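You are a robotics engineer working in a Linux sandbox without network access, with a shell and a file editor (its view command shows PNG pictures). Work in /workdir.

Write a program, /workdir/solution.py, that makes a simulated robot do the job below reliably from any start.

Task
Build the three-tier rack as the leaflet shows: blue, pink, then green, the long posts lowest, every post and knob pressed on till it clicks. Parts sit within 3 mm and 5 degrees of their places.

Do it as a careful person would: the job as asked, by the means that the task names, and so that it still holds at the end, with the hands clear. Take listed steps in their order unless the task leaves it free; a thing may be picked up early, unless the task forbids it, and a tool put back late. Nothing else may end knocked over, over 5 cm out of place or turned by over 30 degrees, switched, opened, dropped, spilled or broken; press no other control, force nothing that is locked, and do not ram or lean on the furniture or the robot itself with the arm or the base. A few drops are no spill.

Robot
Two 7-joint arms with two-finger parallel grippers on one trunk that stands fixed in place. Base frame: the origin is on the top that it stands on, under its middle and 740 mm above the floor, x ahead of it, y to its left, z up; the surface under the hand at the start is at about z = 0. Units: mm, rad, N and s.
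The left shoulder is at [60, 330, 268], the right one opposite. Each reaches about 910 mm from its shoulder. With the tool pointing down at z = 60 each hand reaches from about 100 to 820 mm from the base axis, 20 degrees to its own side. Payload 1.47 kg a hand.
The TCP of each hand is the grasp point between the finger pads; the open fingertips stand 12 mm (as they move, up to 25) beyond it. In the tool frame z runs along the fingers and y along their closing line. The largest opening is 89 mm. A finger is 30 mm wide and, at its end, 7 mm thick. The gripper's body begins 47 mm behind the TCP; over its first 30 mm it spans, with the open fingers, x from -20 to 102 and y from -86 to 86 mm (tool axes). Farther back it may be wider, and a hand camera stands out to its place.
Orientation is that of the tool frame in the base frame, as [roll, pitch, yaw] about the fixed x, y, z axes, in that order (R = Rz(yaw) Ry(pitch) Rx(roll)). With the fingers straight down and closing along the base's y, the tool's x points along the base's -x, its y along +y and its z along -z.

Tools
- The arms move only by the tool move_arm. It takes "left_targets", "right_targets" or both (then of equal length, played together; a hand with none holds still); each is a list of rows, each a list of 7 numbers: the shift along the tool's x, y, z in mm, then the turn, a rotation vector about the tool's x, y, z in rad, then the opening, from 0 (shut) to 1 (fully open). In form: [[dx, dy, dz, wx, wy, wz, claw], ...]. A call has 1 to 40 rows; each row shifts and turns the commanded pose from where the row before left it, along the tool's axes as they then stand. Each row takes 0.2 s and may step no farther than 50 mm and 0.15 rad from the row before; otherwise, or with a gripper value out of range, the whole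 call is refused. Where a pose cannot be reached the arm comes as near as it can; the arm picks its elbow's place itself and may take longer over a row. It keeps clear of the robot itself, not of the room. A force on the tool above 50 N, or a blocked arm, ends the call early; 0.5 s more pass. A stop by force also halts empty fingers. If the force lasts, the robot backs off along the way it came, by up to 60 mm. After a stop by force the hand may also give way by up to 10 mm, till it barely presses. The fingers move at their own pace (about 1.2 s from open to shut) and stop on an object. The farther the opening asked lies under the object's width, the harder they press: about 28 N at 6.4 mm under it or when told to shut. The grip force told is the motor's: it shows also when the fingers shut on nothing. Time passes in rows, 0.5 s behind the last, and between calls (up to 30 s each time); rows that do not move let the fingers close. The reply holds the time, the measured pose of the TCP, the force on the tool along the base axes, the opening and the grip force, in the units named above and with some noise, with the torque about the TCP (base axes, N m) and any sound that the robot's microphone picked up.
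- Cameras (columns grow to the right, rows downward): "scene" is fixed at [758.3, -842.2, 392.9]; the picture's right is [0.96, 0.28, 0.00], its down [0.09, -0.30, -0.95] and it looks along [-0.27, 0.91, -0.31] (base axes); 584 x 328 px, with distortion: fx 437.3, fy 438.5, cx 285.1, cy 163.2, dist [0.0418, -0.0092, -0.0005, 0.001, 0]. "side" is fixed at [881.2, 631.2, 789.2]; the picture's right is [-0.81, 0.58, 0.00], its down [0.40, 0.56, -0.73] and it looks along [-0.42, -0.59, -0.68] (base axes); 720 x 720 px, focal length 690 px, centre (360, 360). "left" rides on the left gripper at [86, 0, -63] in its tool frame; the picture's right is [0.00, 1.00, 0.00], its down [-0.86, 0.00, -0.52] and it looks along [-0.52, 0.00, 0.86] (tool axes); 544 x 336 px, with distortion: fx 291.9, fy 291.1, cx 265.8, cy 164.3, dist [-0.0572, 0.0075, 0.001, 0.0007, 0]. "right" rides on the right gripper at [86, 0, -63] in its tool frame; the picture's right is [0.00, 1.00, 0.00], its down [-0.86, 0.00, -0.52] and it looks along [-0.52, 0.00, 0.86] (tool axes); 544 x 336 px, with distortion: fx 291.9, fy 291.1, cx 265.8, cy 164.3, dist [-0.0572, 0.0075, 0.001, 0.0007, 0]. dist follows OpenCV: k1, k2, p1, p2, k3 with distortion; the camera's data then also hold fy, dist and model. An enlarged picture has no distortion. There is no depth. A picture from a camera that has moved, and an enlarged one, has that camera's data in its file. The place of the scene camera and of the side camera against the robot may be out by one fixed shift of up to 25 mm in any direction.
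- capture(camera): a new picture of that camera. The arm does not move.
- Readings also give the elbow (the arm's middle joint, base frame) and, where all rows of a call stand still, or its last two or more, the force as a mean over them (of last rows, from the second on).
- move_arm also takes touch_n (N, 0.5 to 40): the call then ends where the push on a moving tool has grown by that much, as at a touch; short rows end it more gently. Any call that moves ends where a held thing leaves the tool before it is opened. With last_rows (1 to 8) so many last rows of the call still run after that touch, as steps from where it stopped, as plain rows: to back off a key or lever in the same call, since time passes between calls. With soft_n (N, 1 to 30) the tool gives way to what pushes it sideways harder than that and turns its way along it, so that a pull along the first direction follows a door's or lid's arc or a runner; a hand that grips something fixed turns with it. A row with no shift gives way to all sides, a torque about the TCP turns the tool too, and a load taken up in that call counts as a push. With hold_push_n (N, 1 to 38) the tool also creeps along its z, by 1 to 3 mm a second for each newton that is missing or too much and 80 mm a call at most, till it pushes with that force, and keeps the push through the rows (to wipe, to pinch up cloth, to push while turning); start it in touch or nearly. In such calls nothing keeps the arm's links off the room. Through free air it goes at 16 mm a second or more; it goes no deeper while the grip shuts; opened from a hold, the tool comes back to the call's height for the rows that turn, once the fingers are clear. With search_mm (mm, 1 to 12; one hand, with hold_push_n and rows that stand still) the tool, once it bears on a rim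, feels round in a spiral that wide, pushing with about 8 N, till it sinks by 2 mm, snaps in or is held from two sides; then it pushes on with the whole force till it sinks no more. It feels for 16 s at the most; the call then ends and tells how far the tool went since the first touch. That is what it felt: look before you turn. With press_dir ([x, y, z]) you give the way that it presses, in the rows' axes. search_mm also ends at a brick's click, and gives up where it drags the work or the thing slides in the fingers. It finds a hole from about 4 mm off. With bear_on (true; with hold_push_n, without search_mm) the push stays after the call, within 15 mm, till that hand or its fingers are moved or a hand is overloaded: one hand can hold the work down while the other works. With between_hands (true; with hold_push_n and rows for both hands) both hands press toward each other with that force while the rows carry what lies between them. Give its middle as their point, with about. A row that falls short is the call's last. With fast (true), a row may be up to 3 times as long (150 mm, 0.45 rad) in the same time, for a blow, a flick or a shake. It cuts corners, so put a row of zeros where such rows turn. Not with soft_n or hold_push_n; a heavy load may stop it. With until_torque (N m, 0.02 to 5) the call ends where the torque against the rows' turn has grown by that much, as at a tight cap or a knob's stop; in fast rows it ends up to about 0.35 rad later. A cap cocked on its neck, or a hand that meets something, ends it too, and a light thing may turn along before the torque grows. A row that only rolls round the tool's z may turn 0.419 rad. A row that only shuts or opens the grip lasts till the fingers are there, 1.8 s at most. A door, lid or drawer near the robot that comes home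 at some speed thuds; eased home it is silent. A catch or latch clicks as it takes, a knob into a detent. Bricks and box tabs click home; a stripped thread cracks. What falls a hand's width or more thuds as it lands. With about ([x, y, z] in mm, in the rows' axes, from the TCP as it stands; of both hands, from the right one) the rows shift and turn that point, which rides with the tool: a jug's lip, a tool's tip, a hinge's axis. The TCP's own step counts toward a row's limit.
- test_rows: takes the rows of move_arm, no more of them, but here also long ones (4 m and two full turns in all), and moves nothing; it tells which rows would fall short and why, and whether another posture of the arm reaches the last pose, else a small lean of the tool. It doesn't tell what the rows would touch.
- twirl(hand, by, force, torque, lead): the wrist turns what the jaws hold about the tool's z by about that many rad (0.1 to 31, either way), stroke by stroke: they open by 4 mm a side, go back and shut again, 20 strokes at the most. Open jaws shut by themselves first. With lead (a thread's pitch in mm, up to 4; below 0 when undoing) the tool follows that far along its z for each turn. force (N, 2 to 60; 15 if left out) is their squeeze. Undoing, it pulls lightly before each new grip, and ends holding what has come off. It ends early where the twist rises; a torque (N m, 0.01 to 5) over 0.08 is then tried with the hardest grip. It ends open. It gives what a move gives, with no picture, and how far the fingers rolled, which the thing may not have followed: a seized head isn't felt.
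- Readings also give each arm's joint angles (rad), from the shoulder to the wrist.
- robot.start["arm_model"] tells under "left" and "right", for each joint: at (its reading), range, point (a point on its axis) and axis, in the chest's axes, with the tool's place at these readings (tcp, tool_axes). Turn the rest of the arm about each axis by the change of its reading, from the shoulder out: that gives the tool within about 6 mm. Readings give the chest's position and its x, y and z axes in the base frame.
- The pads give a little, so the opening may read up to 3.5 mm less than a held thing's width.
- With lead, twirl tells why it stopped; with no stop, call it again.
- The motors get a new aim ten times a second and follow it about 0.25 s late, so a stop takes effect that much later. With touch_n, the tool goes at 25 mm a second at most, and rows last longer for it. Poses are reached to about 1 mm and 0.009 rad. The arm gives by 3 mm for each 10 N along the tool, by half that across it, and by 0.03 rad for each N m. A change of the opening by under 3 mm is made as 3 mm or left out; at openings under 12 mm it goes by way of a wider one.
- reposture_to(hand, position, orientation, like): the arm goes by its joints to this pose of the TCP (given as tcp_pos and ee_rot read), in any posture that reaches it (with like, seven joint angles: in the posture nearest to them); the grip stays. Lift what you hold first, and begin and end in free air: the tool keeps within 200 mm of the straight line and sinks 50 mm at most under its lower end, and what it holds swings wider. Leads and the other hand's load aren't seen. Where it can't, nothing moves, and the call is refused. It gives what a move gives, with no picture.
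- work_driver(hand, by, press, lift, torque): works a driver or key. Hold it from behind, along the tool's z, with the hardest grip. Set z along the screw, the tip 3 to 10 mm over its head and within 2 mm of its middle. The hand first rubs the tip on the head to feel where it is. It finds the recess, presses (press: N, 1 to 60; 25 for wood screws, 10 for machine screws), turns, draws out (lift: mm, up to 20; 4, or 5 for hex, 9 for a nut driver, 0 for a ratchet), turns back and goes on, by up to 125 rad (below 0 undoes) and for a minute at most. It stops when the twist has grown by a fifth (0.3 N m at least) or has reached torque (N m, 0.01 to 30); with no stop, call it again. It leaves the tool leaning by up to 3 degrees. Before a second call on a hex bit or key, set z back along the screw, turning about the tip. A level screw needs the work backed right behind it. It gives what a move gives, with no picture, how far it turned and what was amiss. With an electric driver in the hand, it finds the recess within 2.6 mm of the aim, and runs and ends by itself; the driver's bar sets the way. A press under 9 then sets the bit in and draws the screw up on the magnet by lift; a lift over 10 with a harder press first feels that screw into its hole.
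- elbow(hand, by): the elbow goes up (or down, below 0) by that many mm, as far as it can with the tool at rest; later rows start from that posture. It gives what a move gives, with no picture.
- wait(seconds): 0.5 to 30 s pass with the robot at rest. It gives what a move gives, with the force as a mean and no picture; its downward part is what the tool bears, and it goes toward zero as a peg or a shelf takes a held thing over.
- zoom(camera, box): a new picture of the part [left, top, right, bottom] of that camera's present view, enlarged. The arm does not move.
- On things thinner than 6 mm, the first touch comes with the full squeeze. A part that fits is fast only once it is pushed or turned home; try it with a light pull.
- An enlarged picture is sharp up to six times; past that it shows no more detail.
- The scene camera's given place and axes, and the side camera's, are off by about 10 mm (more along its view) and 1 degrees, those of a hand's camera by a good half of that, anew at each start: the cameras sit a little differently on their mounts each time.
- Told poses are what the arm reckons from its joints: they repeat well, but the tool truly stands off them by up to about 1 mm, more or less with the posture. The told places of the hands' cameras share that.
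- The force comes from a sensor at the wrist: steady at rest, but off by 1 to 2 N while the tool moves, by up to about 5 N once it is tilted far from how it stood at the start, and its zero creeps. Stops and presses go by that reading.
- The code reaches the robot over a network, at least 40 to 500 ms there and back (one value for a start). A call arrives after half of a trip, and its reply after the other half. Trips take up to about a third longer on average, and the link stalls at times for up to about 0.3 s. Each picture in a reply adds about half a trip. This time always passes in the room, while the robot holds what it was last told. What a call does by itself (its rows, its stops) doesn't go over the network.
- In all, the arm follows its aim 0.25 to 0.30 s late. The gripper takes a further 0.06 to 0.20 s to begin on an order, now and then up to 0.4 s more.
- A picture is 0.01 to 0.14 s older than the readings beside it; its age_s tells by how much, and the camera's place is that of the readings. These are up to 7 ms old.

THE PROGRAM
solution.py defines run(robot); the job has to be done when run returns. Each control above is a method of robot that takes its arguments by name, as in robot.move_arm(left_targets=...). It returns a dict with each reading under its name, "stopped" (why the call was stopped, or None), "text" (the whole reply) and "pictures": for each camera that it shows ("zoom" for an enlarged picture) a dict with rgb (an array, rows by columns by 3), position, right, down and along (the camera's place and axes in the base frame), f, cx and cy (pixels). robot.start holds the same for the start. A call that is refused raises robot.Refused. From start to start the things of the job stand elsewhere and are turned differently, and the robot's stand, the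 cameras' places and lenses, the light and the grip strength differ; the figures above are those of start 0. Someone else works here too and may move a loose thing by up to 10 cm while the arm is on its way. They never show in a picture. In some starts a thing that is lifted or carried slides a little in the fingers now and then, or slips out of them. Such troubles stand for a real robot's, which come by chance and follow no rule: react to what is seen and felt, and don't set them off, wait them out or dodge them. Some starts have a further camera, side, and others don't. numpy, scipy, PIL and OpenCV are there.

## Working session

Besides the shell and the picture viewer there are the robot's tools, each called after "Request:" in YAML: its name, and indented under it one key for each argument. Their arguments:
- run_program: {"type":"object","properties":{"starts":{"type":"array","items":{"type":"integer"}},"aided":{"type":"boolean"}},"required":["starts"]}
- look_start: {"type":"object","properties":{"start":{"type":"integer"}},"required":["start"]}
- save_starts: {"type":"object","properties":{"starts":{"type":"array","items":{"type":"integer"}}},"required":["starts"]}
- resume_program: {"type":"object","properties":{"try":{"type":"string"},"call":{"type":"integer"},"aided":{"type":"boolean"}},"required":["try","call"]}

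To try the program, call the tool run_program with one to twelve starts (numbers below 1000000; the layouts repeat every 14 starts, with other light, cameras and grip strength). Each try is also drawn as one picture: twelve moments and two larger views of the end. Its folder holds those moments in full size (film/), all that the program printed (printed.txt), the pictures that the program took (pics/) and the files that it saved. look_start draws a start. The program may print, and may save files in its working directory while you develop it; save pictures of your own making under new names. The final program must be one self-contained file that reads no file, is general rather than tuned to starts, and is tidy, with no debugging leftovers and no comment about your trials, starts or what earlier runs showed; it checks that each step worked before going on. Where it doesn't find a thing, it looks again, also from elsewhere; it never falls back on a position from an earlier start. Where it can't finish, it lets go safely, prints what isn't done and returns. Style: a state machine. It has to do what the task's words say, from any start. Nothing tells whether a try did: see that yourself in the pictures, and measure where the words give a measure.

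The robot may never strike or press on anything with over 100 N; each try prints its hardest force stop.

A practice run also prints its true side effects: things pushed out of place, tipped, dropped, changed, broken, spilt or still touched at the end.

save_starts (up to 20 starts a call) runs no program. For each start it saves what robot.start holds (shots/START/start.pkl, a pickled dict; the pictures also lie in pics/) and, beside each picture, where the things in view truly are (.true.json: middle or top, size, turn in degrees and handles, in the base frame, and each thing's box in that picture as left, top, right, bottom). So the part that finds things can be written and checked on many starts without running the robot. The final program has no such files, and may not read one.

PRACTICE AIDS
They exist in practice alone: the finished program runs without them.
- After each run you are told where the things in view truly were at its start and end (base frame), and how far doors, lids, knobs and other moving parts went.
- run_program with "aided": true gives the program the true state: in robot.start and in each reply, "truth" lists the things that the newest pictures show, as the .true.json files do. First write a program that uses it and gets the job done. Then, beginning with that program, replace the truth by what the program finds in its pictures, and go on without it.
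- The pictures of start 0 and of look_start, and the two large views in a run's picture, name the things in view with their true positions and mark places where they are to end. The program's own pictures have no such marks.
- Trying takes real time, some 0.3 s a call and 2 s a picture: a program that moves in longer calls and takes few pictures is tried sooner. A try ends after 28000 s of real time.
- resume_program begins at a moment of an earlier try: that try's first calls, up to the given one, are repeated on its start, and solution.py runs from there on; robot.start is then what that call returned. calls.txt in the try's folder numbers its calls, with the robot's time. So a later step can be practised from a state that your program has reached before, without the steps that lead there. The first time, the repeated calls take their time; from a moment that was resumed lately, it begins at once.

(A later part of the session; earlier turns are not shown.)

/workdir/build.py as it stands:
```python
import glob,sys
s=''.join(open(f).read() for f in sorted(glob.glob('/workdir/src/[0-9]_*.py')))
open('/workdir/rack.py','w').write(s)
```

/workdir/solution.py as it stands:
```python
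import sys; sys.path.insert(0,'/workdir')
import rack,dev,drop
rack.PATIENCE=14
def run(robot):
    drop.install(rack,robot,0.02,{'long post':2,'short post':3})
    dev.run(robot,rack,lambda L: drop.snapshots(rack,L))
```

```bash
cd /workdir && cat src/1_geometry.py
```

```text
"""Builds the three-tier rack with two arms, guided by the hand cameras and the wrist forces.

The file has five parts: shapes, vision, arms, grasp planning and the state machine.
Lengths are in mm, angles in rad, forces in N. A pose is a 4 x 4 matrix in the base frame.
"""
from collections import Counter
from dataclasses import dataclass, replace
from enum import Enum, auto
from functools import cached_property, lru_cache
from itertools import product

import cv2
import numpy as np
from numpy.linalg import inv, norm
from scipy.optimize import least_squares
from scipy.spatial.distance import cdist
from scipy.spatial.transform import Rotation

# ---------------------------------------------------------------------------------- shapes

UP = np.array([0.0, 0.0, 1.0])
BOARD = 12.0                  # thickness of the kit board
BOARD_DEPTH, BOARD_WIDTH = 350.0, 800.0
TABLE_MARGIN = 15.0           # from the board's front edge to the table's
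RADIUS = 9.5                  # of posts and knobs
STUD = 10.0                   # height of a stud
BOSS = 26.0                   # height of a tier's corner boss
WALL = 22.0                   # height of a tier's wall
FLOOR = 3.0                   # thickness of a tier's floor
HALF_X, HALF_Y = 92.0, 57.0   # from a tier's middle to its studs
CORNERS = [(HALF_X, HALF_Y), (-HALF_X, HALF_Y), (-HALF_X, -HALF_Y), (HALF_X, -HALF_Y)]
LEAFLET_WIDTH, LEAFLET_HEIGHT, LEAFLET_LEAN = 420.0, 300.0, 0.47
TIERS = ("blue", "pink", "green")
FITTINGS = ("long post", "short post", "knob")      # what is pressed onto each tier
LENGTH = {"long post": 70.0, "short post": 50.0, "knob": 22.0}      # without the stud


def pose(shift=(0, 0, 0), turn=(0, 0, 0)):
    matrix = np.eye(4)
    matrix[:3, :3] = Rotation.from_rotvec(np.array(turn, float)).as_matrix()
    matrix[:3, 3] = shift
    return matrix


def frame(x_axis, z_axis, origin):
    matrix = np.eye(4)
    matrix[:3] = np.c_[x_axis, np.cross(z_axis, x_axis), z_axis, origin]
    return matrix


def carry(matrix, points):
    return np.asarray(points, float) @ matrix[:3, :3].T + matrix[:3, 3]


def turn_of(matrix):
    return Rotation.from_matrix(matrix[:3, :3]).as_rotvec()


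def swing(start, end):
    """The smallest turn that takes one unit vector to another."""
    axis = np.cross(start, end)
    return axis * np.arctan2(norm(axis), np.dot(start, end)) / max(norm(axis), 1e-12)


def raised(matrix, height):
    return pose(height * UP) @ matrix


def wrap(angle):
    return (angle + np.pi) % (2 * np.pi) - np.pi


def gap(balls, others):
    """The least distance between two sets of balls, each given as rows of (centre, radius)."""
    return (cdist(balls[:, :3], others[:, :3]) - balls[:, 3:] - others[:, 3]).min(initial=np.inf)


class Lathe:
    """A convex body of revolution about an upright axis. Its profile lists (radius, height);
    the rings named in `creases` show as edges even where they are no part of the silhouette."""

    def __init__(self, profile, creases=(), foot=(0, 0, 0)):
        self.profile, self.creases = np.array(profile, float), creases
        self.foot = np.array(foot, float)
        self.radius = self.profile[:, 0].max()
        self.low, self.high = self.profile[0, 1], self.profile[-1, 1]

    def at(self, shift):
        return Lathe(self.profile, self.creases, self.foot + shift)

    def outline(self, eye, step):
        """Rows of (point, tangent) along the edges that are seen from the eye."""
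        eye = eye - self.foot
        knots = np.vstack([(0, self.low), self.profile, (0, self.high)])
        runs = np.diff(knots, axis=0)
        away, bearing = np.hypot(*eye[:2]) + 1e-9, np.arctan2(eye[1], eye[0])
        rows = []
        for i, (r, h) in enumerate(self.profile):
            a = np.linspace(-np.pi, np.pi, int(2 * np.pi * r / step), endpoint=False)
            below, above = (dh * (away * np.cos(a) - r) > dr * (eye[2] - h)
                            for dr, dh in runs[i:i + 2])
            a = a[below | above if i in self.creases else below ^ above] + bearing
            rows.append(np.c_[r * np.cos(a), r * np.sin(a), h + 0 * a,
                              -np.sin(a), np.cos(a), 0 * a])
            dr, dh = run = runs[i + 1]
            graze = (r + dr * (eye[2] - h) / dh) / away if dh > step else 1
            if abs(graze) < 1:
                count = int(norm(run) / step)
                line = (r, h) + np.outer((np.arange(count) + 0.5) / count, run)
                for a in (bearing + np.arccos(graze), bearing - np.arccos(graze)):
                    plane = np.array([[np.cos(a), np.sin(a), 0], UP])
                    rows.append(np.c_[line @ plane, np.tile(run @ plane / norm(run), (count, 1))])
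        return np.vstack(rows) + np.r_[self.foot, 0, 0, 0]

    def hides(self, points, eye, margin):
        start, ray = points - self.foot, eye - points + 1e-9
        a, b = (ray[:, :2] ** 2).sum(1), (start[:, :2] * ray[:, :2]).sum(1)
        square = b * b - a * ((start[:, :2] ** 2).sum(1) - (self.radius + margin) ** 2)
        root = np.sqrt(np.maximum(square, 0))
        ends = (np.array([[self.low - margin], [self.high + margin]]) - start[:, 2]) / ray[:, 2]
        enter = np.maximum((-b - root) / a, ends.min(0)).clip(0)
        return enter < np.minimum((root - b) / a, ends.max(0))

    def balls(self):
        """Rows of (centre, radius) of spheres that together stand in for the body."""
        inset = min(0.7 * self.radius, (self.high - self.low) / 2)
        heights = np.linspace(self.low + inset, self.high - inset,
                              int((self.high - self.low) / 6) + 1)
        return np.c_[self.foot + np.outer(heights, UP), self.radius + 0 * heights]


class Box:
    """A block along the axes. Only a block that is `edged` adds its long edges to outlines."""

    def __init__(self, corner, opposite, edged=False):
        self.low, self.high = np.minimum(corner, opposite) * 1.0, np.maximum(corner, opposite) * 1.0
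        self.edged = edged

    def at(self, shift):
        return Box(self.low + shift, self.high + shift, self.edged)

    def outline(self, eye, step):
        rows = [np.empty((0, 6))]
        if self.edged:
            along = int(np.argmax(self.high - self.low))
            across = 1 - along
            ends, facing = (self.low, self.high), (eye < self.low, eye > self.high)
            places = np.arange(self.low[along], self.high[along], 4 * step)
            for side, top in product((0, 1), repeat=2):
                if facing[side][across] != facing[top][2]:
                    line = np.zeros((len(places), 6))
                    line[:, along], line[:, 3 + along] = places, 1
                    line[:, across], line[:, 2] = ends[side][across], ends[top][2]
                    rows.append(line)
        return np.vstack(rows)

    def hides(self, points, eye, margin):
        ray = eye - points + 1e-9
        near, far = (self.low - margin - points) / ray, (self.high + margin - points) / ray
        return np.minimum(near, far).max(1).clip(0) < np.maximum(near, far).min(1)

    def distance(self, centres, radii):
        outside = np.maximum(self.low - centres, centres - self.high).clip(0)
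        return (norm(outside, axis=1) - radii).min(initial=np.inf)

    def balls(self):
        size = self.high - self.low
        radius = size.min() / 2
        spans = [np.linspace(low + radius, high - radius, int(np.ceil(length / (5 + radius))) + 1)
                 for low, high, length in zip(self.low, self.high, size - 2 * radius)]
        return np.array(list(product(*spans, [radius])))


class Shape:
    """A rigid thing made of lathes and boxes."""

    def __init__(self, solids):
        self.solids = list(solids)

    def outline(self, eye, step):
        pieces = [solid.outline(eye, step) for solid in self.solids]
        owner = np.repeat(np.arange(len(pieces)), [len(piece) for piece in pieces])
        rows = np.vstack(pieces)
        for i, solid in enumerate(self.solids):
            seen = (owner == i) | ~solid.hides(rows[:, :3], eye, 0.5)
            rows, owner = rows[seen], owner[seen]
        return rows

    @cached_property
    def balls(self):
        return np.vstack([solid.balls() for solid in self.solids])

    @cached_property
    def bounds(self):
        centres, radii = self.balls[:, :3], self.balls[:, 3:]
        return Box((centres - radii).min(0), (centres + radii).max(0))


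def pillar(radius, height):
    """A post or a boss: a socket below, a stud on top."""
    return [Lathe([(5.6, 0), (radius - 0.7, 0), (radius, 0.7), (radius, height - 0.7),
                   (radius - 0.7, height)], creases=(0,)),
            Lathe([(5, height), (5, height + STUD - 1.5), (3.8, height + STUD)])]


def tier_shape():
    solids = [solid.at((x, y, 0)) for x, y in CORNERS for solid in pillar(10.5, BOSS)]
    for x, y in CORNERS[::2]:
        solids.append(Box((-x, y - 1.5, 0), (x, y + 1.5, WALL), edged=True))
        solids.append(Box((x - 1.5, -y, 0), (x + 1.5, y, WALL), edged=True))
    return Shape(solids + [Box((-HALF_X, -HALF_Y, 0), (HALF_X, HALF_Y, FLOOR))])


def board_rim():
    x, y, size = BOARD_DEPTH / 2, BOARD_WIDTH / 2, BOARD - FLOOR
    return Shape(Box((side * x, side * y, 0), (side * far_x, side * far_y, -size))
                 for side in (1, -1) for far_x, far_y in ((x - size, -y), (-x, y - size)))


SHAPES = {
    "board": board_rim(),
    **dict.fromkeys(TIERS, tier_shape()),
    "long post": Shape(pillar(RADIUS, LENGTH["long post"])),
    "short post": Shape(pillar(RADIUS, LENGTH["short post"])),
    "knob": Shape([Lathe([(5.6, 0), (8.8, 0), (RADIUS, 0.7), (RADIUS, 16), (8.8, 18.3),
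                          (6.7, 20.2), (3.6, 21.5), (0.5, 22)], creases=(0,))]),
    "peg": Shape([Lathe([(4.3, 0), (4.3, 8), (3.5, 9)])]),
}


def full_length(name):
    return LENGTH[name] + STUD * (name != "knob")


def storey(level):
    """How high the foot of a tier stands above the foot of the rack."""
    return sum(BOSS + LENGTH[name] for name in FITTINGS[:level])


def seat_of(level, corner):
    return np.array([*CORNERS[corner], storey(level) + BOSS])


@lru_cache(maxsize=None)
def rack_shape(level, corners, lowest=0):
    """The rack up to the tier of that level, with fittings on the given corners of that tier."""
    solids = []
    for each in range(lowest, level + 1):
        solids += [solid.at(storey(each) * UP) for solid in SHAPES[TIERS[each]].solids]
        solids += [solid.at(seat_of(each, corner)) for solid in SHAPES[FITTINGS[each]].solids
                   for corner in (corners if each == level else range(4))]
    return Shape(solids)


def fingertip(opening):
    """How far the fingertips stand beyond the TCP."""
    return np.interp(opening, [0, 19, 40, 65, 89], [24.1, 25, 23.5, 19.5, 12])


@lru_cache(maxsize=None)
def gripper_shape(opening):
    """Pads, fingers and knuckles, then linkage, body, plug and wrist."""
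    tip, half = fingertip(opening), opening / 2
    boxes = []
    for side in (1, -1):
        boxes += [Box((-16, side * half, tip - 41), (16, side * (half + 6.5), tip)),
                  Box((-10, side * half, tip - 41), (10, side * (half + 13), tip - 10)),
                  Box((-11, side * half, tip - 62), (11, side * (half + 28), tip - 38))]
    return Shape(boxes + [Box((-12, -52 - 0.8 * half, -62), (12, 52 + 0.8 * half, -34)),
                          Box((-25, -50, -145), (37, 50, -45)),
                          Box((-54, -22, -122), (-20, 22, -78)),
                          Box((-46, -46, -330), (46, 46, -145))])


CAMERA_BOXES = [Box((68, -14, -102), (103, 14, -45)), Box((30, -14, -115), (85, 14, -70))]


@dataclass(frozen=True, eq=False)
class Body:
    """A thing at a pose. Its origin is the middle of its foot, its z runs up its axis."""
    name: str
    pose: np.ndarray
    shape: Shape

    @classmethod
    def of(cls, name, place):
        return cls(name, place, SHAPES[name])

    @property
    def foot(self):
        return self.pose[:3, 3]

    @property
    def axis(self):
        return self.pose[:3, 2]

    @cached_property
    def balls(self):
        return np.c_[carry(self.pose, self.shape.balls[:, :3]), self.shape.balls[:, 3]]

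    @property
    def middle(self):
        return (self.balls[:, :3].min(0) + self.balls[:, :3].max(0)) / 2

    def at(self, place):
        return replace(self, pose=place)

    def hides(self, points, eye, margin=1.5):
        back = inv(self.pose)
        points, eye = carry(back, points), carry(back, eye)
        hidden = self.shape.bounds.hides(points, eye, margin)
        if hidden.any():
            near = points[hidden]
            hidden[hidden] = np.any([s.hides(near, eye, margin) for s in self.shape.solids], axis=0)
        return hidden


def balls_of(bodies):
    return np.vstack([np.empty((0, 4))] + [body.balls for body in bodies])
```

```bash
cd /workdir && cat src/2_vision.py src/3_finding.py
```

```text
# ---------------------------------------------------------------------------------- vision

HUES = {"blue": (203, 30, 0.22), "pink": (342, 24, 0.22), "green": (130, 45, 0.15),
        "brown": (33, 15, 0.24)}       # middle and half width in degrees, least saturation
SOCKET_PIXELS = 400                    # smaller gaps in a white patch count as part of it
DIRECTIONS = 12                        # edge directions told apart in a coarse search


class View:
    """An undistorted picture of a hand camera."""

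    def __init__(self, picture, mount, opening):
        self.rgb = np.asarray(picture["rgb"])
        self.size = np.array(self.rgb.shape[1::-1])
        self.focal = picture["f"]
        self.centre = np.array([picture["cx"], picture["cy"]]) - 0.5
        self.told, self.mount, self.opening = camera_pose(picture), mount, round(opening)
        self.depths = {}
        self.correct(np.zeros(6))

    def correct(self, error, bias=(0, 0, 0)):
        """Allows for the camera's shift and turn on its mount, and for the arm's own offset."""
        self.camera = pose(bias) @ self.told @ pose(error[:3], error[3:])
        self.tool = pose(bias) @ self.told @ inv(self.mount)
        self.gripper = Body("gripper", self.tool, gripper_shape(self.opening))
        return self

    @property
    def eye(self):
        return self.camera[:3, 3]

    def project(self, points):
        """The pixels of points, and the pixels per mm there."""
        local = (points - self.eye) @ self.camera[:3, :3]
        scale = self.focal / np.maximum(local[..., 2], 1e-3)
        return local[..., :2] * scale[..., None] + self.centre, scale

    def shows(self, points):
        pixels, _ = self.project(points)
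        return ((pixels > 3) & (pixels < self.size - 4)).all(-1)

    def sees(self, points, others=(), margin=1.5):
        seen = self.shows(points)
        for body in (self.gripper, *others):
            seen[seen] = ~body.hides(points[seen], self.eye, margin)
        return seen

    @cached_property
    def smooth(self):
        return cv2.GaussianBlur(self.rgb.astype(np.float32), (0, 0), 0.8)

    @cached_property
    def hsv(self):
        """Hue, saturation and value, with the colour cast of the black board taken out."""
        value = self.smooth.max(2)
        low, high = np.percentile(value, [12, 30])
        cast = np.median(self.smooth[(value >= low) & (value <= high)], axis=0) + 1
        return cv2.split(cv2.cvtColor(self.smooth * (cast.mean() / cast), cv2.COLOR_RGB2HSV))

    def mask(self, colour):
        hue, saturation, value = self.hsv
        if colour == "black":
            return value < 1.5 * np.percentile(value, 25)
        if colour == "white":
            ground = cv2.morphologyEx(value, cv2.MORPH_OPEN, np.ones((31, 31), np.uint8))
            gaps = ((saturation > 0.2) | (value < ground + 28)).astype(np.uint8)
            _, patches = cv2.connectedComponents(gaps, connectivity=4)
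            return (patches == 0) | (np.bincount(patches.ravel()) < SOCKET_PIXELS)[patches]
        middle, width, least = HUES[colour]
        return (abs((hue - middle + 180) % 360 - 180) < width) & (saturation > least) & (value > 50)

    def is_pale(self, point, colour):
        """Whether the point appears bright and not of that colour."""
        column, row = np.rint(self.project(point)[0]).astype(int)
        return self.hsv[2][row, column] > 70 and self.depth_in(colour, point) < 0

    def depth_in(self, colour, points):
        """How many mm inside a patch of that colour the points appear; negative outside."""
        if colour not in self.depths:
            mask = self.mask(colour).astype(np.uint8)
            inside, outside = (cv2.distanceTransform(m, cv2.DIST_L2, 5) for m in (mask, 1 - mask))
            depth = (inside - outside)[1:-1, 1:-1].clip(-999, 999).astype(np.float16)
            self.depths[colour] = np.pad(depth, 1, constant_values=-999)
        pixels, scale = self.project(points)
        pixels = np.clip(np.rint(pixels), 0, self.size - 1).astype(int)
        return self.depths[colour][pixels[..., 1], pixels[..., 0]] / scale

    def trace(self, body, others):
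        """The visible outline of a body: points, their pixels, picture normals and scales."""
        _, scale = self.project(body.middle)
        rows = body.shape.outline(carry(inv(body.pose), self.eye), np.clip(2 / scale, 0.8, 2))
        points = carry(body.pose, rows[:, :3])
        seen = self.sees(points, others)
        points, tangents = points[seen], rows[seen, 3:] @ body.pose[:3, :3].T
        pixels, scale = self.project(points)
        normals = (self.project(points + 0.1 * tangents)[0] - pixels)[:, ::-1] * (1, -1)
        return points, pixels, normals / (norm(normals, axis=1, keepdims=True) + 1e-12), scale

    def edges(self, pixels, normals, reach):
        """The offset along each normal to the edge nearby, and that edge's strength."""
        steps = np.arange(-np.ceil(reach) - 2, np.ceil(reach) + 2.1, 0.5)
        across = pixels[:, None] + steps[:, None] * normals[:, None]
        along = (normals[:, ::-1] * (1, -1))[:, None]
        profile = np.mean([cv2.remap(self.smooth, (across + k * along).astype(np.float32), None,
                                     cv2.INTER_LINEAR, borderMode=cv2.BORDER_REPLICATE)
                           for k in (-1.5, 0, 1.5)], axis=0)
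        slope, steps = norm(profile[:, 4:] - profile[:, :-4], axis=2) / 2, steps[3:-3]
        before, here, after = slope[:, :-2], slope[:, 1:-1], slope[:, 2:]
        peaks = np.where((here >= before) & (here > after), here, 0)
        best = np.argmax(np.sqrt(peaks) * np.exp(-0.5 * (steps / reach) ** 2), axis=1)
        before, here, after, peaks = (a[np.arange(len(best)), best]
                                      for a in (before, here, after, peaks))
        bend = np.minimum(before - 2 * here + after, -1e-6)
        return steps[best] + np.clip(0.25 * (before - after) / bend, -0.25, 0.25), peaks

    @lru_cache(maxsize=8)
    def edge_maps(self, blur):
        """For each edge direction, how clearly every pixel lies on such an edge (0 to 255)."""
        picture = cv2.GaussianBlur(self.smooth, (0, 0), blur) * (blur / 8)
        dx, dy = cv2.Sobel(picture, -1, 1, 0), cv2.Sobel(picture, -1, 0, 1)
        xx, xy, yy = (dx * dx).sum(2), (dx * dy).sum(2), (dy * dy).sum(2)
        maps = []
        for angle in np.arange(DIRECTIONS) * np.pi / DIRECTIONS:
            c, s = float(np.cos(angle)), float(np.sin(angle))
            across = (c * c * xx + 2 * c * s * xy + s * s * yy).clip(0)
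            strength = (np.sqrt(across) - np.sqrt((xx + yy - across).clip(0))).clip(0)
            maps.append((255 * strength / (strength + 15)).astype(np.uint8))
        return np.array(maps)


def camera_pose(picture):
    axes = np.c_[picture["right"], picture["down"], picture["along"]]
    return pose(picture["position"], turn_of(axes))


@dataclass
class Match:
    """Outline points, each with the pixel and the normal of the edge found for it."""
    view: View
    points: np.ndarray
    pixels: np.ndarray
    normals: np.ndarray
    noise: np.ndarray
    tried: int

    def errors(self, motion):
        """How far the moved points lie from their edges, in units of the noise."""
        pixels, _ = self.view.project(carry(motion, self.points))
        return ((pixels - self.pixels) * self.normals).sum(1) / self.noise


def match(view, body, others, reach):
    """Pairs the body's outline with the picture's edges within `reach` mm."""
    points, pixels, normals, scale = view.trace(body, others)
    if len(points) < 12:
        return None
    offset, strength = view.edges(pixels, normals, max(1.8, reach * np.median(scale)))
    good = strength > 4
    return Match(view, points[good], (pixels + offset[:, None] * normals)[good], normals[good],
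                 np.hypot(0.4, 0.15 * scale[good]), len(points))


def sweep(views, body, others, pivot, ranges):
    """Tries a grid of shifts and turns about the pivot; gives the motion that fits best."""
    spans = [np.arange(-round(half / step), round(half / step) + 1) * step
             for half, step in (ranges.get(i, (0, 1)) for i in range(6))]
    shifts = np.array(list(product(*spans[:3])), float)
    turns = [pose(turn=turn) for turn in product(*spans[3:])]
    scores = np.tile(-1e-6 * norm(shifts, axis=1), (len(turns), 1))
    for view in views:
        points, _, normals, scale = view.trace(body, others)
        if len(points) < 12:
            continue
        maps = view.edge_maps(float(np.clip(np.round(3 * np.median(scale)) / 5, 0.8, 3)))
        stride = len(points) // 200 + 1
        bins = np.rint(np.arctan2(*normals[::stride].T[::-1]) * DIRECTIONS / np.pi).astype(int)
        for score, turn in zip(scores, turns):
            turned = carry(pivot @ turn @ inv(pivot), points[::stride])
            pixels, _ = view.project(turned + (shifts @ pivot[:3, :3].T)[:, None])
            pixels = np.clip(np.rint(pixels), 0, view.size - 1).astype(int)
            score += maps[bins % DIRECTIONS, pixels[..., 1], pixels[..., 0]].sum(1)
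    turn, shift = np.unravel_index(scores.argmax(), scores.shape)
    return pose(shifts[shift]) @ turns[turn]


def align(views, body, spread, ranges=None, others=(), pivot=None):
    """Fits a body to the edges in the views.

    `spread` tells how far it may be out in each shift and turn of the pivot's axes (the base's
    axes at its middle, if none is given). `ranges` maps some of these six to (half range, step)
    for a coarse search. Gives the fitted body and the share of its outline that was found.
    """
    pivot = pose(body.middle) if pivot is None else pivot
    local = inv(pivot) @ body.pose
    motion = sweep(views, body, others, pivot, ranges) if ranges else np.eye(4)
    stiffness = np.diag(1 / np.square(spread))
    support = 0.0
    for reach, slack in ((2.0, 4), (1.2, 2.5), (0.7, 1.5), (0.7, 1.5)):
        here = pivot @ motion
        matches = [m for view in views if (m := match(view, body.at(here @ local), others, reach))]
        if not matches:
            return body, 0.0
        nudges = [here @ pose(d[:3], d[3:]) @ inv(here) for d in 1e-4 * np.eye(7, 6, -1)]
        errors, *nudged = (np.concatenate([m.errors(nudge) for m in matches]) for nudge in nudges)
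        slopes = (nudged - errors).T / 1e-4
        gone, step = np.r_[motion[:3, 3], turn_of(motion)], np.zeros(6)
        for _ in range(6):
            weighted = 0.1 * slopes.T / (1 + ((errors + slopes @ step) / slack) ** 2) ** 2
            step = -np.linalg.solve(weighted @ slopes + stiffness,
                                    weighted @ errors + stiffness @ gone)
        motion = motion @ pose(step[:3], step[3:])
        support = int(np.sum(abs(errors + slopes @ step) < 2)) / sum(m.tried for m in matches)
    return body.at(pivot @ motion @ local), support


def calibrate(views, tier):
    """Finds a camera's error from its views of one tier that lies on the board.

    Gives that error, the tier, and the share of its outline that was found.
    """
    seen = []
    for view in views:
        found, support = align([view], tier, (15, 15, 10, 0.02, 0.02, 0.05),
                               {0: (21, 1.5), 1: (21, 1.5), 2: (9, 4.5), 5: (0.04, 0.02)})
        if support > 0.5:
            seen.append((view, found))
    if len(seen) < len(views) - 1:
        return np.zeros(6), tier, 0.0
    views, fits = zip(*seen)
    spread = np.array([8, 8, 8, 0.02, 0.02, 0.02, 20, 20, 0.2, 0.002, 0.002, 0.1])

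    def adopt(x):
        x = x * spread
        for view in views:
            view.correct(x[:6])
        return tier.at(tier.pose @ pose(x[6:9], x[9:]))

    def errors(x, pairs):
        place = adopt(x).pose
        return np.concatenate([3 * x] + [m.errors(place @ inv(fit.pose)) for m, fit in pairs])

    x = np.zeros(len(spread))
    for reach in (0.7, 1.0, 0.7):
        pairs = [(m, fit) for view, fit in zip(views, fits) if (m := match(view, fit, (), reach))]
        result = least_squares(errors, x, loss="soft_l1", args=(pairs,))
        x = result.x
        fits = [adopt(x)] * len(views)
    return (x * spread)[:6], fits[0], np.sum(abs(result.fun) < 2) / sum(m.tried for m, _ in pairs)


def plane_grid(step, height):
    """Points over the whole working area at one height, as rows by columns by 3."""
    x, y = np.meshgrid(np.arange(130, 700, step), np.arange(-680, 680, step), indexing="ij")
    return np.dstack([x, y, np.full(x.shape, height)]).astype(float)


def shortfall(views, colour, points, radius, others=(), snug=False):
    """How many mm a ball at each point sticks out of that colour's patches, 10 at the most, as a
    mean over the views. With `snug`, a patch much wider than the ball counts against it too."""
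    flat = points.reshape(-1, 3)
    outs = [radius - view.depth_in(colour, flat) for view in views]
    hopeful = np.flatnonzero(sum(out < 5 for out in outs) > 1)
    total, count = np.zeros(len(flat)), np.zeros(len(flat))
    for view, out in zip(views, outs):
        seen = hopeful[view.sees(flat[hopeful], others, margin=4)]
        total[seen] += np.maximum(out[seen], snug * (-4 - out[seen])).clip(0, 10)
        count[seen] += 1
    return np.where(count > 1, total / count.clip(1), 10).reshape(points.shape[:-1])


def nearest(views, body, count, others=()):
    """The views that show the body best."""
    def merit(view):
        return view.sees(body.balls[:, :3], others).mean() / norm(view.eye - body.middle)
    return sorted(views, key=merit)[-count:]


def tier_guesses(views, name, height):
    """The places where a patch of the tier's colour has a tier's size, best first."""
    step = 4.0
    grid = plane_grid(step, height + WALL / 2)
    cover = 1 - (shortfall(views, name, grid, 2.0) / 5).clip(0, 1).astype(np.float32)
    x, y = np.mgrid[-36:37, -36:37] * step
    yaws, scores = np.arange(0, np.pi, np.pi / 60), []
    for yaw in yaws:
        beyond = np.maximum(abs(x * np.cos(yaw) + y * np.sin(yaw)) - HALF_X,
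                            abs(y * np.cos(yaw) - x * np.sin(yaw)) - HALF_Y)
        inside, ring = beyond < 3, (beyond >= 3) & (beyond < 24)
        scores.append(cv2.filter2D(cover, -1, inside / inside.sum() - 0.6 * ring / ring.sum()))
    best, turn = np.max(scores, axis=0), np.argmax(scores, axis=0)
    while best.max() > 0.4:
        cell = np.unravel_index(best.argmax(), best.shape)
        yield Body.of(name, pose((*grid[cell][:2], height), yaws[turn[cell]] * UP))
        best[norm(grid - grid[cell], axis=2) < 120] = 0


def best_fit(fits):
    return max(fits, key=lambda fit: fit[1], default=(None, 0.0))


def find_tier(views, guesses, others=(), count=3):
    """The tier that fits best near any of the guesses, or None."""
    ranges = {0: (16, 2), 1: (16, 2), 2: (6, 6), 5: (0.125, 0.025)}
    tier, support = best_fit(align(nearest(views, guess, count, others), guess,
                                   (20, 20, 5, 0.1, 0.1, 0.2), ranges, others) for guess in guesses)
    return tier if support > 0.55 else None


def askew_guesses(views, name, others):
    """Poses of any height and tilt in which the tier fits into its colour's patches. They are
    bred from random ones."""
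    space = np.array([plane_grid(12.0, height) for height in range(15, 240, 15)])
    inside = space[shortfall(views, name, space, 2.0, others) < 1]
    shell = np.array(list(product(np.linspace(-HALF_X, HALF_X, 5), (-HALF_Y, HALF_Y), (-10, 10)))
                     + [(x, y, 22) for x, y in CORNERS]
                     + [(1.08 * x, 1.13 * y, z) for x, y in CORNERS for z in (-10, 14)])
    random = np.random.default_rng(0)
    for _ in range(4 * (len(inside) > 20)):
        breed = np.c_[random.choice(inside, 600), random.normal(0, (0.5, 0.5, 1), (600, 3))]
        for spread in np.geomspace(1, 0.03, 20):
            breed += spread * random.normal(0, (15, 15, 15, 0.2, 0.2, 0.2), breed.shape)
            turns = Rotation.from_rotvec(breed[:, 3:]).as_matrix()
            points = breed[:, None, :3] + shell @ turns.transpose(0, 2, 1)
            shown = np.array([view.shows(points) for view in views])
            outside = np.clip([-view.depth_in(name, points) for view in views], 0, 20)
            misses = (20 + (outside * shown).sum(0)) / (1 + shown.sum(0))
            breed = np.repeat(breed[np.argsort(misses.sum(1))[:60]], 10, axis=0)
        yield Body.of(name, pose(breed[0, :3], breed[0, 3:]) @ pose(-WALL / 2 * UP))


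def find_board(views):
    """The rim of the black board, placed like a tier whose floor is the board's top."""
    step = 4.0
    grid = plane_grid(step, BOARD)
    cover = 1.0 * (shortfall(views, "black", grid, 0.0) < 2)
    scores = cv2.blur(cover, (int(BOARD_WIDTH / step), int(BOARD_DEPTH / step)))
    middle = grid[np.unravel_index(scores.argmax(), scores.shape)]
    return Body.of("board", pose(middle - FLOOR * UP))


def find_leaflet(views):
    """The wide white sheet that leans back behind the board, found by its lower edge; or None."""
    step = 4.0
    grid = plane_grid(step, 4.0)
    cover = 1.0 * (shortfall(views, "white", grid, 0.0) < 4)
    edge = np.outer([1] * 10 + [-2] * 5, np.ones(int(LEAFLET_WIDTH / step)))
    scores = cv2.filter2D(cover, -1, edge / edge.clip(0).sum(), anchor=(edge.shape[1] // 2, 10))
    if scores.max() < 0.3:
        return None
    foot = grid[np.unravel_index(scores.argmax(), scores.shape)]
    slab = Box((-20, -LEAFLET_WIDTH / 2 - 12, -10), (4, LEAFLET_WIDTH / 2 + 12, LEAFLET_HEIGHT))
    return Body("leaflet", pose(foot, (0, -LEAFLET_LEAN, 0)), Shape([slab]))


def floor_under(points, floors):
    """The height of what is under each point: the table, the board or the floor of a tier."""
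    heights = np.zeros(np.shape(points)[:-1])
    for body in floors:
        local, bounds = carry(inv(body.pose), points), body.shape.bounds
        inset = 9 * (body.name != "board")
        inside = ((local > bounds.low + inset) & (local < bounds.high - inset))[..., :2].all(-1)
        heights = np.where(inside, body.foot[2] + FLOOR, heights)
    return heights


def resting(name, middle, axis):
    """A post or knob with the middle of its body at a point."""
    return Body.of(name, pose(middle, swing(UP, axis + 1e-9)) @ pose(-LENGTH[name] / 2 * UP))


def body_middle(part):
    return carry(part.pose, LENGTH[part.name] / 2 * UP)


def heading(yaw):
    return np.array([np.cos(yaw), np.sin(yaw), 0.0])


def yaw_of(vector):
    return np.arctan2(vector[1], vector[0])


def is_upright(body):
    return body.axis[2] > 0.9


def stands(body):
    return bool(abs(body.axis[2]) > 0.9)


def settled(part, floor):
    """The part as it comes to rest on a floor of that height."""
    axis = UP * np.sign(part.axis[2]) if stands(part) else heading(yaw_of(part.axis))
    height = floor + (LENGTH[part.name] / 2 if stands(part) else RADIUS)
    return resting(part.name, (*body_middle(part)[:2], height), axis)


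def fit_part(views, part, others=(), roam=4.0, sink=1.0, lean=0.0):
    """Fits a loose post or knob near where it is thought to be, whichever way round it lies.
    A single view has to show clearly that a post lies the other way round."""
    def fit(axis):
        guess = resting(part.name, body_middle(part), axis)
        ranges = {0: (roam, 1), 1: (roam, 1), 2: (12 * lean, 3)}
        if not stands(guess):
            ranges.update({4: (lean, 0.1), 5: (0.18, 0.06)})
        spread = (6, 6, sink, 0.03 * sink, 0.03 * sink, 0.3)
        pivot = pose(body_middle(part), yaw_of(axis) * UP)
        return align(views, guess, spread, ranges, others, pivot)

    if part.name == "knob":
        first, support = fit(UP)
        axes, margin = [-UP, *map(heading, np.arange(12) * np.pi / 6)] * (support < 0.85), 0.15
    else:
        first, support = fit(part.axis)
        axes, margin = [-part.axis] * (not stands(part)), 0.08 * (len(views) == 1)
    other, other_support = best_fit(map(fit, axes))
    return (other, other_support) if other_support > support + margin else (first, support)


def part_guesses(views, names, grid, others):
    """Rows of (merit, kind, middle, axis) for posts and knobs that fit into the white patches."""
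    step = grid[1, 0, 0] - grid[0, 0, 0]
    lying = {radius: shortfall(views, "white", grid, radius, others, snug=True)
             for radius in (RADIUS, STUD / 2)}
    cells = np.argwhere(lying[RADIUS] < 6)
    seeds = grid[tuple(cells.T)]
    rows = [np.empty((0, 8))]
    for name in names:
        length = LENGTH[name]
        beads = [(s, RADIUS) for s in np.linspace(0, length - 2 * RADIUS, int(length / 12) + 1)]
        beads += [(length - RADIUS + STUD / 2, STUD / 2)] * (name != "knob")
        for axis in [UP, *map(heading, np.arange(32 * (name != "knob")) * np.pi / 16)]:
            if axis is UP:
                misses = [shortfall(views, "white", seeds + s * UP, radius, others, snug=True)
                          for s, radius in beads]
            else:
                misses = [lying[radius][tuple((np.rint(cells + s * axis[:2] / step).astype(int)
                                               % grid.shape[:2]).T)] for s, radius in beads]
            merit = (3.5 - np.sqrt(np.mean(np.square(misses), axis=0))) * length
            middles = seeds + (length / 2 - RADIUS) * axis
            kinds = 0 * merit + FITTINGS.index(name)
            rows.append(np.c_[merit, kinds, middles, 0 * middles + axis][merit > 0])
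    return np.vstack(rows)


def find_parts(views, wanted, board, tiers, others):
    """Maps the loose posts and knobs to the share of their outline that was found. While fewer
    than wanted are clearly seen on a floor, it also looks for some that lean on other things."""
    grid, found = plane_grid(2.0, RADIUS), {}
    grid = grid[grid[:, 0, 0] < board.foot[0] + BOARD_DEPTH / 2 + TABLE_MARGIN]
    floors = [board, *tiers]
    grid[..., 2] += floor_under(grid, floors)
    for lift, lean in ((0, 0.0), (12, 0.5)):
        clear = Counter(part.name for part, support in found.items() if support > 0.7)
        tries = {name: 14 for name, count in wanted.items() if clear[name] < count}
        guesses = part_guesses(views, tries, grid + lift * UP, others) if tries else []
        while len(guesses):
            row = guesses[guesses[:, 0].argmax()]
            guess = resting(FITTINGS[int(row[1])], row[2:5], row[5:])
            known = [*others, *(part for part, support in found.items()
                                if support > 0.7 and LENGTH[part.name] >= LENGTH[guess.name])]
            alike = guesses[:, 1] == row[1]
            spent = alike & (norm(guesses[:, 2:5] - row[2:5], axis=1) < 9)
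            if gap(guess.balls, balls_of(known)) > -8:
                tries[guess.name] -= 1
                part, support = fit_part(nearest(views, guess, 4, known), guess, known, 4, 3, lean)
                flat = settled(part, floor_under(body_middle(part), floors))
                part = flat if abs(flat.balls - part.balls).max() < 4 else part
                rivals = [rival for rival in found if gap(part.balls, rival.balls) < -5]
                if support > max(map(found.get, rivals), default=0.6):
                    found = {p: s for p, s in found.items() if p not in rivals} | {part: support}
                if support > 0.7:
                    spent |= cdist(guesses[:, 2:5], part.balls[:, :3]).min(1) < 14
            guesses = guesses[~(spent if tries[guess.name] else alike)]
    return found


def find_pegs(views, others):
    """The brown pegs that stand on the board."""
    seeds = plane_grid(2.0, BOARD + 6).reshape(-1, 3)
    misses = shortfall(views, "brown", seeds, 6.0, others, snug=True)
    pegs = []
    while misses.min() < 4.5:
        seed = seeds[misses.argmin()]
        pegs.append(Body.of("peg", pose((*seed[:2], BOARD))))
        misses[norm(seeds - seed, axis=1) < 15] = np.inf
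    return pegs


def bare_spots(views, others):
    """Points of the board around which nothing but board is seen."""
    spots = plane_grid(12.0, BOARD).reshape(-1, 3)
    return spots[shortfall(views, "black", spots, 36.0, others) < 3]
```

```bash
cd /workdir && python3 build.py && python3 chk.py | grep -v "unused local"; cp rack.py solution.py && mkdir -p old/src_v4 && cp src/*.py old/src_v4/ && md5sum solution.py && grep -n "open(\|truth\|import os\|pickle\|np.load\|imwrite\|\.save" solution.py; df -h /workdir | tail -1
```

```text
unused globals set()
unknown attrs {'default_rng', 'fun', 'start', 'Refused', 'choice', 'normal', 'x'}
unused attrs set()
long lines [] of 1911
bd942829b14a78f3b045e4a4a8dbe2c3  solution.py
/dev/vda        252G  7.7G   74G  10% /
```

Request:
run_program:
  starts: [140,141,142,143,144,145]

```text
start 140: the program ran to its end; ended at 871 s after 515 calls; force stops 0; side effects: none; picture: runs/021_start140/film.png
truly, at the start (base frame, mm): pink rack tier middle [366.0, 356.0, 30.0], turned -90.0 degrees; green rack tier middle [382.0, -291.0, 30.0], turned 105.0 degrees; long post middle [560.0, -105.0, 52.0], turned -90.0 degrees; long post middle [530.0, -165.0, 52.0], turned -90.0 degrees; long post middle [560.0, -225.0, 52.0], turned -90.0 degrees; long post middle [530.0, -285.0, 52.0], turned -90.0 degrees; short post middle [542.0, 166.0, 22.0], turned -17.0 degrees; short post middle [502.0, 13.0, 22.0], turned 93.0 degrees; short post middle [418.0, 189.0, 22.0], turned 139.0 degrees; short post middle [513.0, 116.0, 22.0], turned -175.0 degrees; rack knob middle [519.0, 75.0, 23.0], turned -141.0 degrees; rack knob middle [400.0, -91.0, 23.0], turned 73.0 degrees; rack knob middle [471.0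, 194.0, 23.0], turned 82.0 degrees; rack knob middle [458.0, 236.0, 23.0], turned 70.0 degrees; blue t-shirt middle [235.0, -549.0, 28.0], its own corners (two of the hem, then the upper outer ends) [[298.0, -567.0, 2.0], [269.0, -480.0, 2.0], [239.0, -453.0, 1.0], [279.0, -631.0, 1.0]], the middle of its top edge [135.0, -528.0, 2.0], 20% lying open; blue rack tier middle [410.0, 45.0, 30.0], turned 90.0 degrees
truly, at the end (base frame, mm): pink rack tier middle [409.0, 46.0, 126.0], turned 90.0 degrees; green rack tier middle [409.0, 46.0, 202.0], turned -90.0 degrees; long post middle [352.0, -46.0, 78.0], turned -90.0 degrees; long post middle [353.0, 138.0, 78.0], turned -91.0 degrees; long post middle [466.0, -47.0, 78.0], turned -91.0 degrees; long post middle [467.0, 137.0, 78.0], turned -92.0 degrees; short post middle [352.0, -46.0, 164.0], turned 177.0 degrees; short post middle [352.0, 138.0, 164.0], turned -177.0 degrees; short post middle [466.0, -46.0, 164.0], turned 160.0 degrees; short post middle [466.0, 138.0, 164.0], turned 156.0 degrees; rack knob middle [466.0, 138.0, 221.0], turned 144.0 degrees; rack knob middle [466.0, -46.0, 221.0], turned -137.0 degrees; rack knob middle [352.0, -46.0, 221.0], turned -23.0 degrees; rack knob middle [352.0, 138.0, 221.0], turned -11.0 degrees; blue t-shirt middle [235.0, -549.0, 28.0], its own corners (two of the hem, then the upper outer ends) [[298.0, -567.0, 2.0], [269.0, -480.0, 2.0], [239.0, -453.0, 1.0], [279.0, -631.0, 1.0]], the middle of its top edge [135.0, -528.0, 2.0], 20% lying open
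PICK: the knob is not where it was
The rack is built.

start 141: the program ran to its end; ended at 885 s after 487 calls; force stops 0; side effects: none; picture: runs/021_start141/film.png
truly, at the start (base frame, mm): pink rack tier middle [390.0, 225.0, 30.0], turned 90.0 degrees; green rack tier middle [342.0, -392.0, 30.0], turned 32.0 degrees; long post middle [560.0, -205.0, 52.0], turned -90.0 degrees; long post middle [530.0, -265.0, 52.0], turned -90.0 degrees; long post middle [560.0, -325.0, 52.0], turned -90.0 degrees; long post middle [530.0, -385.0, 52.0], turned -90.0 degrees; short post middle [597.0, 201.0, 22.0], turned -46.0 degrees; short post middle [512.0, 279.0, 22.0], turned 118.0 degrees; short post middle [571.0, 144.0, 22.0], turned -119.0 degrees; short post middle [439.0, 87.0, 22.0], turned -24.0 degrees; rack knob middle [518.0, -167.0, 23.0], turned 22.0 degrees; rack knob middle [593.0, -48.0, 23.0], turned -160.0 degrees; rack knob middle [531.0, -73.0, 23.0], turned 26.0 degrees; rack knob middle [518.0, 101.0, 23.0], turned 85.0 degrees; three-tier rack leaflet middle [175.0, -55.0, 133.0], turned 90.0 degrees; blue rack tier middle [410.0, -55.0, 30.0], turned 90.0 degrees
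truly, at the end (base frame, mm): pink rack tier middle [410.0, -55.0, 126.0], turned -90.0 degrees; green rack tier middle [410.0, -56.0, 202.0], turned -90.0 degrees; long post middle [354.0, -147.0, 78.0], turned -90.0 degrees; long post middle [353.0, 37.0, 78.0], turned -90.0 degrees; long post middle [467.0, 38.0, 78.0], turned -90.0 degrees; long post middle [468.0, -146.0, 78.0], turned -90.0 degrees; short post middle [353.0, -147.0, 164.0], turned 178.0 degrees; short post middle [467.0, -147.0, 164.0], turned 156.0 degrees; short post middle [352.0, 37.0, 164.0], turned 176.0 degrees; short post middle [466.0, 37.0, 164.0], turned 177.0 degrees; rack knob middle [466.0, 37.0, 221.0], turned 83.0 degrees; rack knob middle [353.0, -148.0, 221.0], turned -161.0 degrees; rack knob middle [467.0, -147.0, 221.0], turned 70.0 degrees; rack knob middle [352.0, 36.0, 221.0], turned -30.0 degrees; blue t-shirt middle [235.0, -649.0, 28.0], its own corners (two of the hem, then the upper outer ends) [[298.0, -667.0, 2.0], [269.0, -580.0, 2.0], [239.0, -553.0, 1.0], [279.0, -731.0, 1.0]], the middle of its top edge [135.0, -628.0, 2.0], 20% lying open
The rack is built.

start 142: the program ran to its end; ended at 796 s after 492 calls; force stops 0; side effects: none; picture: runs/021_start142/film.png
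truly, at the start (base frame, mm): pink rack tier middle [330.0, 367.0, 30.0], turned -14.0 degrees; green rack tier middle [356.0, -316.0, 30.0], turned -25.0 degrees; long post middle [560.0, -105.0, 52.0], turned -90.0 degrees; long post middle [530.0, -165.0, 52.0], turned -90.0 degrees; long post middle [560.0, -225.0, 52.0], turned -90.0 degrees; long post middle [530.0, -285.0, 52.0], turned -90.0 degrees; short post middle [560.0, 195.0, 42.0], turned -90.0 degrees; short post middle [494.0, 350.0, 22.0], turned 81.0 degrees; short post middle [424.0, 186.0, 22.0], turned -179.0 degrees; short post middle [560.0, 247.0, 22.0], turned -163.0 degrees; rack knob middle [495.0, 213.0, 23.0], turned 176.0 degrees; rack knob middle [391.0, -84.0, 23.0], turned 12.0 degrees; rack knob middle [553.0, -33.0, 23.0], turned 166.0 degrees; rack knob middle [557.0, 145.0, 23.0], turned 158.0 degrees; three-tier rack leaflet middle [160.0, 35.0, 133.0], turned 90.0 degrees; blue rack tier middle [410.0, 45.0, 30.0], turned 90.0 degrees
truly, at the end (base frame, mm): pink rack tier middle [409.0, 46.0, 126.0], turned 90.0 degrees; green rack tier middle [410.0, 46.0, 202.0], turned 90.0 degrees; long post middle [466.0, -46.0, 78.0], turned -91.0 degrees; long post middle [352.0, -46.0, 78.0], turned -91.0 degrees; long post middle [352.0, 138.0, 78.0], turned -93.0 degrees; long post middle [466.0, 138.0, 78.0], turned -91.0 degrees; short post middle [353.0, 138.0, 164.0], turned -89.0 degrees; short post middle [352.0, -46.0, 164.0], turned 156.0 degrees; short post middle [466.0, -46.0, 164.0], turned 171.0 degrees; short post middle [467.0, 138.0, 164.0], turned 173.0 degrees; rack knob middle [467.0, 138.0, 221.0], turned 177.0 degrees; rack knob middle [466.0, -46.0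, 221.0], turned 158.0 degrees; rack knob middle [352.0, -46.0, 221.0], turned -149.0 degrees; rack knob middle [353.0, 138.0, 221.0], turned 146.0 degrees; blue t-shirt middle [235.0, -549.0, 28.0], its own corners (two of the hem, then the upper outer ends) [[298.0, -567.0, 2.0], [269.0, -480.0, 2.0], [239.0, -453.0, 1.0], [279.0, -631.0, 1.0]], the middle of its top edge [135.0, -528.0, 2.0], 20% lying open
FIT_PART: the short post slipped out of the right hand
The rack is built.

start 143: the program ran to its end; ended at 1175 s after 578 calls; force stops 0; side effects: none; picture: runs/021_start143/film.png
truly, at the start (base frame, mm): pink rack tier middle [390.0, 225.0, 30.0], turned 90.0 degrees; green rack tier middle [390.0, -397.0, 30.0], turned 86.0 degrees; long post middle [560.0, -205.0, 52.0], turned -90.0 degrees; long post middle [530.0, -265.0, 52.0], turned -90.0 degrees; long post middle [560.0, -325.0, 52.0], turned -90.0 degrees; long post middle [530.0, -385.0, 52.0], turned -90.0 degrees; short post middle [512.0, 14.0, 22.0], turned -35.0 degrees; short post middle [566.0, 81.0, 22.0], turned 14.0 degrees; short post middle [569.0, -32.0, 22.0], turned 50.0 degrees; short post middle [403.0, 82.0, 22.0], turned -11.0 degrees; rack knob middle [376.0, -192.0, 23.0], turned 164.0 degrees; rack knob middle [409.0, -254.0, 23.0], turned -122.0 degrees; rack knob middle [492.0, 154.0, 23.0], turned -13.0 degrees; rack knob middle [492.0, 218.0, 23.0], turned -127.0 degrees; blue rack tier middle [410.0, -55.0, 30.0], turned 90.0 degrees; black kit board middle [460.0, -55.0, 11.0], turned 90.0 degrees
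truly, at the end (base frame, mm): pink rack tier middle [410.0, -55.0, 126.0], turned -90.0 degrees; green rack tier middle [410.0, -55.0, 202.0], turned -90.0 degrees; long post middle [467.0, -147.0, 78.0], turned -91.0 degrees; long post middle [353.0, 36.0, 78.0], turned -91.0 degrees; long post middle [467.0, 37.0, 78.0], turned -90.0 degrees; long post middle [353.0, -148.0, 78.0], turned -91.0 degrees; short post middle [353.0, 37.0, 164.0], turned 27.0 degrees; short post middle [467.0, -147.0, 164.0], turned 177.0 degrees; short post middle [467.0, 37.0, 164.0], turned -175.0 degrees; short post middle [353.0, -147.0, 164.0], turned 176.0 degrees; rack knob middle [468.0, -147.0, 221.0], turned -61.0 degrees; rack knob middle [354.0, -147.0, 221.0], turned -78.0 degrees; rack knob middle [467.0, 37.0, 221.0], turned -13.0 degrees; rack knob middle [353.0, 37.0, 221.0], turned -126.0 degrees; blue t-shirt middle [235.0, -649.0, 28.0], its own corners (two of the hem, then the upper outer ends) [[298.0, -667.0, 2.0], [269.0, -580.0, 2.0], [239.0, -553.0, 1.0], [279.0, -731.0, 1.0]], the middle of its top edge [135.0, -628.0, 2.0], 20% lying open
PICK: the fingers met something on the way down to the short post
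PICK: the short post slipped out of the left hand
The rack is built.

start 144: the program ran to its end; ended at 949 s after 533 calls; force stops 0; side effects: none; picture: runs/021_start144/film.png
truly, at the start (base frame, mm): pink rack tier middle [390.0, 275.0, 30.0], turned 90.0 degrees; green rack tier middle [348.0, -353.0, 30.0], turned 76.0 degrees; long post middle [560.0, -155.0, 52.0], turned -90.0 degrees; long post middle [530.0, -215.0, 52.0], turned -90.0 degrees; long post middle [560.0, -275.0, 52.0], turned -90.0 degrees; long post middle [530.0, -335.0, 52.0], turned -90.0 degrees; short post middle [533.0, 136.0, 22.0], turned -127.0 degrees; short post middle [437.0, 134.0, 22.0], turned -161.0 degrees; short post middle [516.0, 91.0, 22.0], turned -26.0 degrees; short post middle [570.0, 312.0, 22.0], turned -66.0 degrees; rack knob middle [550.0, -113.0, 23.0], turned 99.0 degrees; rack knob middle [408.0, -154.0, 23.0], turned -85.0 degrees; rack knob middle [496.0, -186.0, 23.0], turned 164.0 degrees; rack knob middle [513.0, 282.0, 23.0], turned -178.0 degrees; blue rack tier middle [410.0, -5.0, 30.0], turned 90.0 degrees; three-tier rack leaflet middle [165.0, 3.0, 133.0], turned 92.0 degrees
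truly, at the end (base frame, mm): pink rack tier middle [409.0, -5.0, 126.0], turned -90.0 degrees; green rack tier middle [409.0, -5.0, 202.0], turned -91.0 degrees; long post middle [353.0, 88.0, 78.0], turned -93.0 degrees; long post middle [467.0, 87.0, 78.0], turned -91.0 degrees; long post middle [466.0, -97.0, 78.0], turned -91.0 degrees; long post middle [352.0, -96.0, 78.0], turned -91.0 degrees; short post middle [466.0, -97.0, 164.0], turned 177.0 degrees; short post middle [352.0, -96.0, 164.0], turned 152.0 degrees; short post middle [353.0, 88.0, 164.0], turned 177.0 degrees; short post middle [467.0, 87.0, 164.0], turned 173.0 degrees; rack knob middle [466.0, -98.0, 221.0], turned 158.0 degrees; rack knob middle [467.0, 86.0, 221.0], turned 85.0 degrees; rack knob middle [352.0, -97.0, 221.0], turned 164.0 degrees; rack knob middle [353.0, 87.0, 221.0], turned -177.0 degrees; blue t-shirt middle [235.0, -599.0, 28.0], its own corners (two of the hem, then the upper outer ends) [[298.0, -617.0, 2.0], [269.0, -530.0, 2.0], [239.0, -503.0, 1.0], [279.0, -681.0, 1.0]], the middle of its top edge [135.0, -578.0, 2.0], 20% lying open
FIT_TIER: the green slipped out of the right hand
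The rack is built.

start 145: the program ran to its end; ended at 823 s after 484 calls; force stops 0; side effects: none; picture: runs/021_start145/film.png
truly, at the start (base frame, mm): pink rack tier middle [404.0, 302.0, 30.0], turned -1.0 degrees; green rack tier middle [372.0, -349.0, 30.0], turned -64.0 degrees; long post middle [560.0, -155.0, 52.0], turned -90.0 degrees; long post middle [530.0, -215.0, 52.0], turned -90.0 degrees; long post middle [560.0, -275.0, 52.0], turned -90.0 degrees; long post middle [530.0, -335.0, 52.0], turned -90.0 degrees; short post middle [526.0, -127.0, 22.0], turned -24.0 degrees; short post middle [557.0, 186.0, 22.0], turned 28.0 degrees; short post middle [590.0, 231.0, 22.0], turned -35.0 degrees; short post middle [528.0, 142.0, 22.0], turned -38.0 degrees; rack knob middle [541.0, 6.0, 23.0], turned 146.0 degrees; rack knob middle [445.0, 194.0, 23.0], turned 173.0 degrees; rack knob middle [518.0, -58.0, 23.0], turned 112.0 degrees; rack knob middle [515.0, 91.0, 23.0], turned -143.0 degrees; blue rack tier middle [410.0, -5.0, 30.0], turned 90.0 degrees; black kit board middle [460.0, -5.0, 11.0], turned 90.0 degrees
truly, at the end (base frame, mm): pink rack tier middle [410.0, -5.0, 126.0], turned 90.0 degrees; green rack tier middle [410.0, -5.0, 202.0], turned 90.0 degrees; long post middle [466.0, 87.0, 78.0], turned -91.0 degrees; long post middle [352.0, -97.0, 78.0], turned -90.0 degrees; long post middle [352.0, 87.0, 78.0], turned -91.0 degrees; long post middle [466.0, -97.0, 78.0], turned -90.0 degrees; short post middle [352.0, 87.0, 164.0], turned -152.0 degrees; short post middle [353.0, -97.0, 164.0], turned 152.0 degrees; short post middle [467.0, -97.0, 164.0], turned 174.0 degrees; short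 post middle [466.0, 87.0, 164.0], turned 173.0 degrees; rack knob middle [467.0, 87.0, 221.0], turned 67.0 degrees; rack knob middle [353.0, 86.0, 221.0], turned 143.0 degrees; rack knob middle [353.0, -98.0, 221.0], turned 156.0 degrees; rack knob middle [467.0, -97.0, 221.0], turned -54.0 degrees; blue t-shirt middle [235.0, -599.0, 28.0], its own corners (two of the hem, then the upper outer ends) [[298.0, -617.0, 2.0], [269.0, -530.0, 2.0], [239.0, -503.0, 1.0], [279.0, -681.0, 1.0]], the middle of its top edge [135.0, -578.0, 2.0], 20% lying open
The rack is built.
```

```bash
cd /workdir; ls runs/021_start143 runs/021_start143/film; head -5 runs/021_start143/calls.txt | cut -c1-250; for s in 140 141 142 143 144 145; do echo $s $(grep -ci "snap\|click" runs/021_start$s/calls.txt); done
```

```text
runs/021_start143:
calls.txt
film
film.png
pics
printed.txt
solution.py

runs/021_start143/film:
00_0s.png
01_42s.png
02_87s.png
03_139s.png
04_198s.png
05_281s.png
06_389s.png
07_544s.png
08_748s.png
09_877s.png
10_1029s.png
11_1175s.png
1 0.3 s capture
2 1.0 s capture
3 8.6 s move_arm
4 16.0 s move_arm
5 17.8 s reposture_to
140 0
141 0
142 0
143 0
144 0
145 0
```

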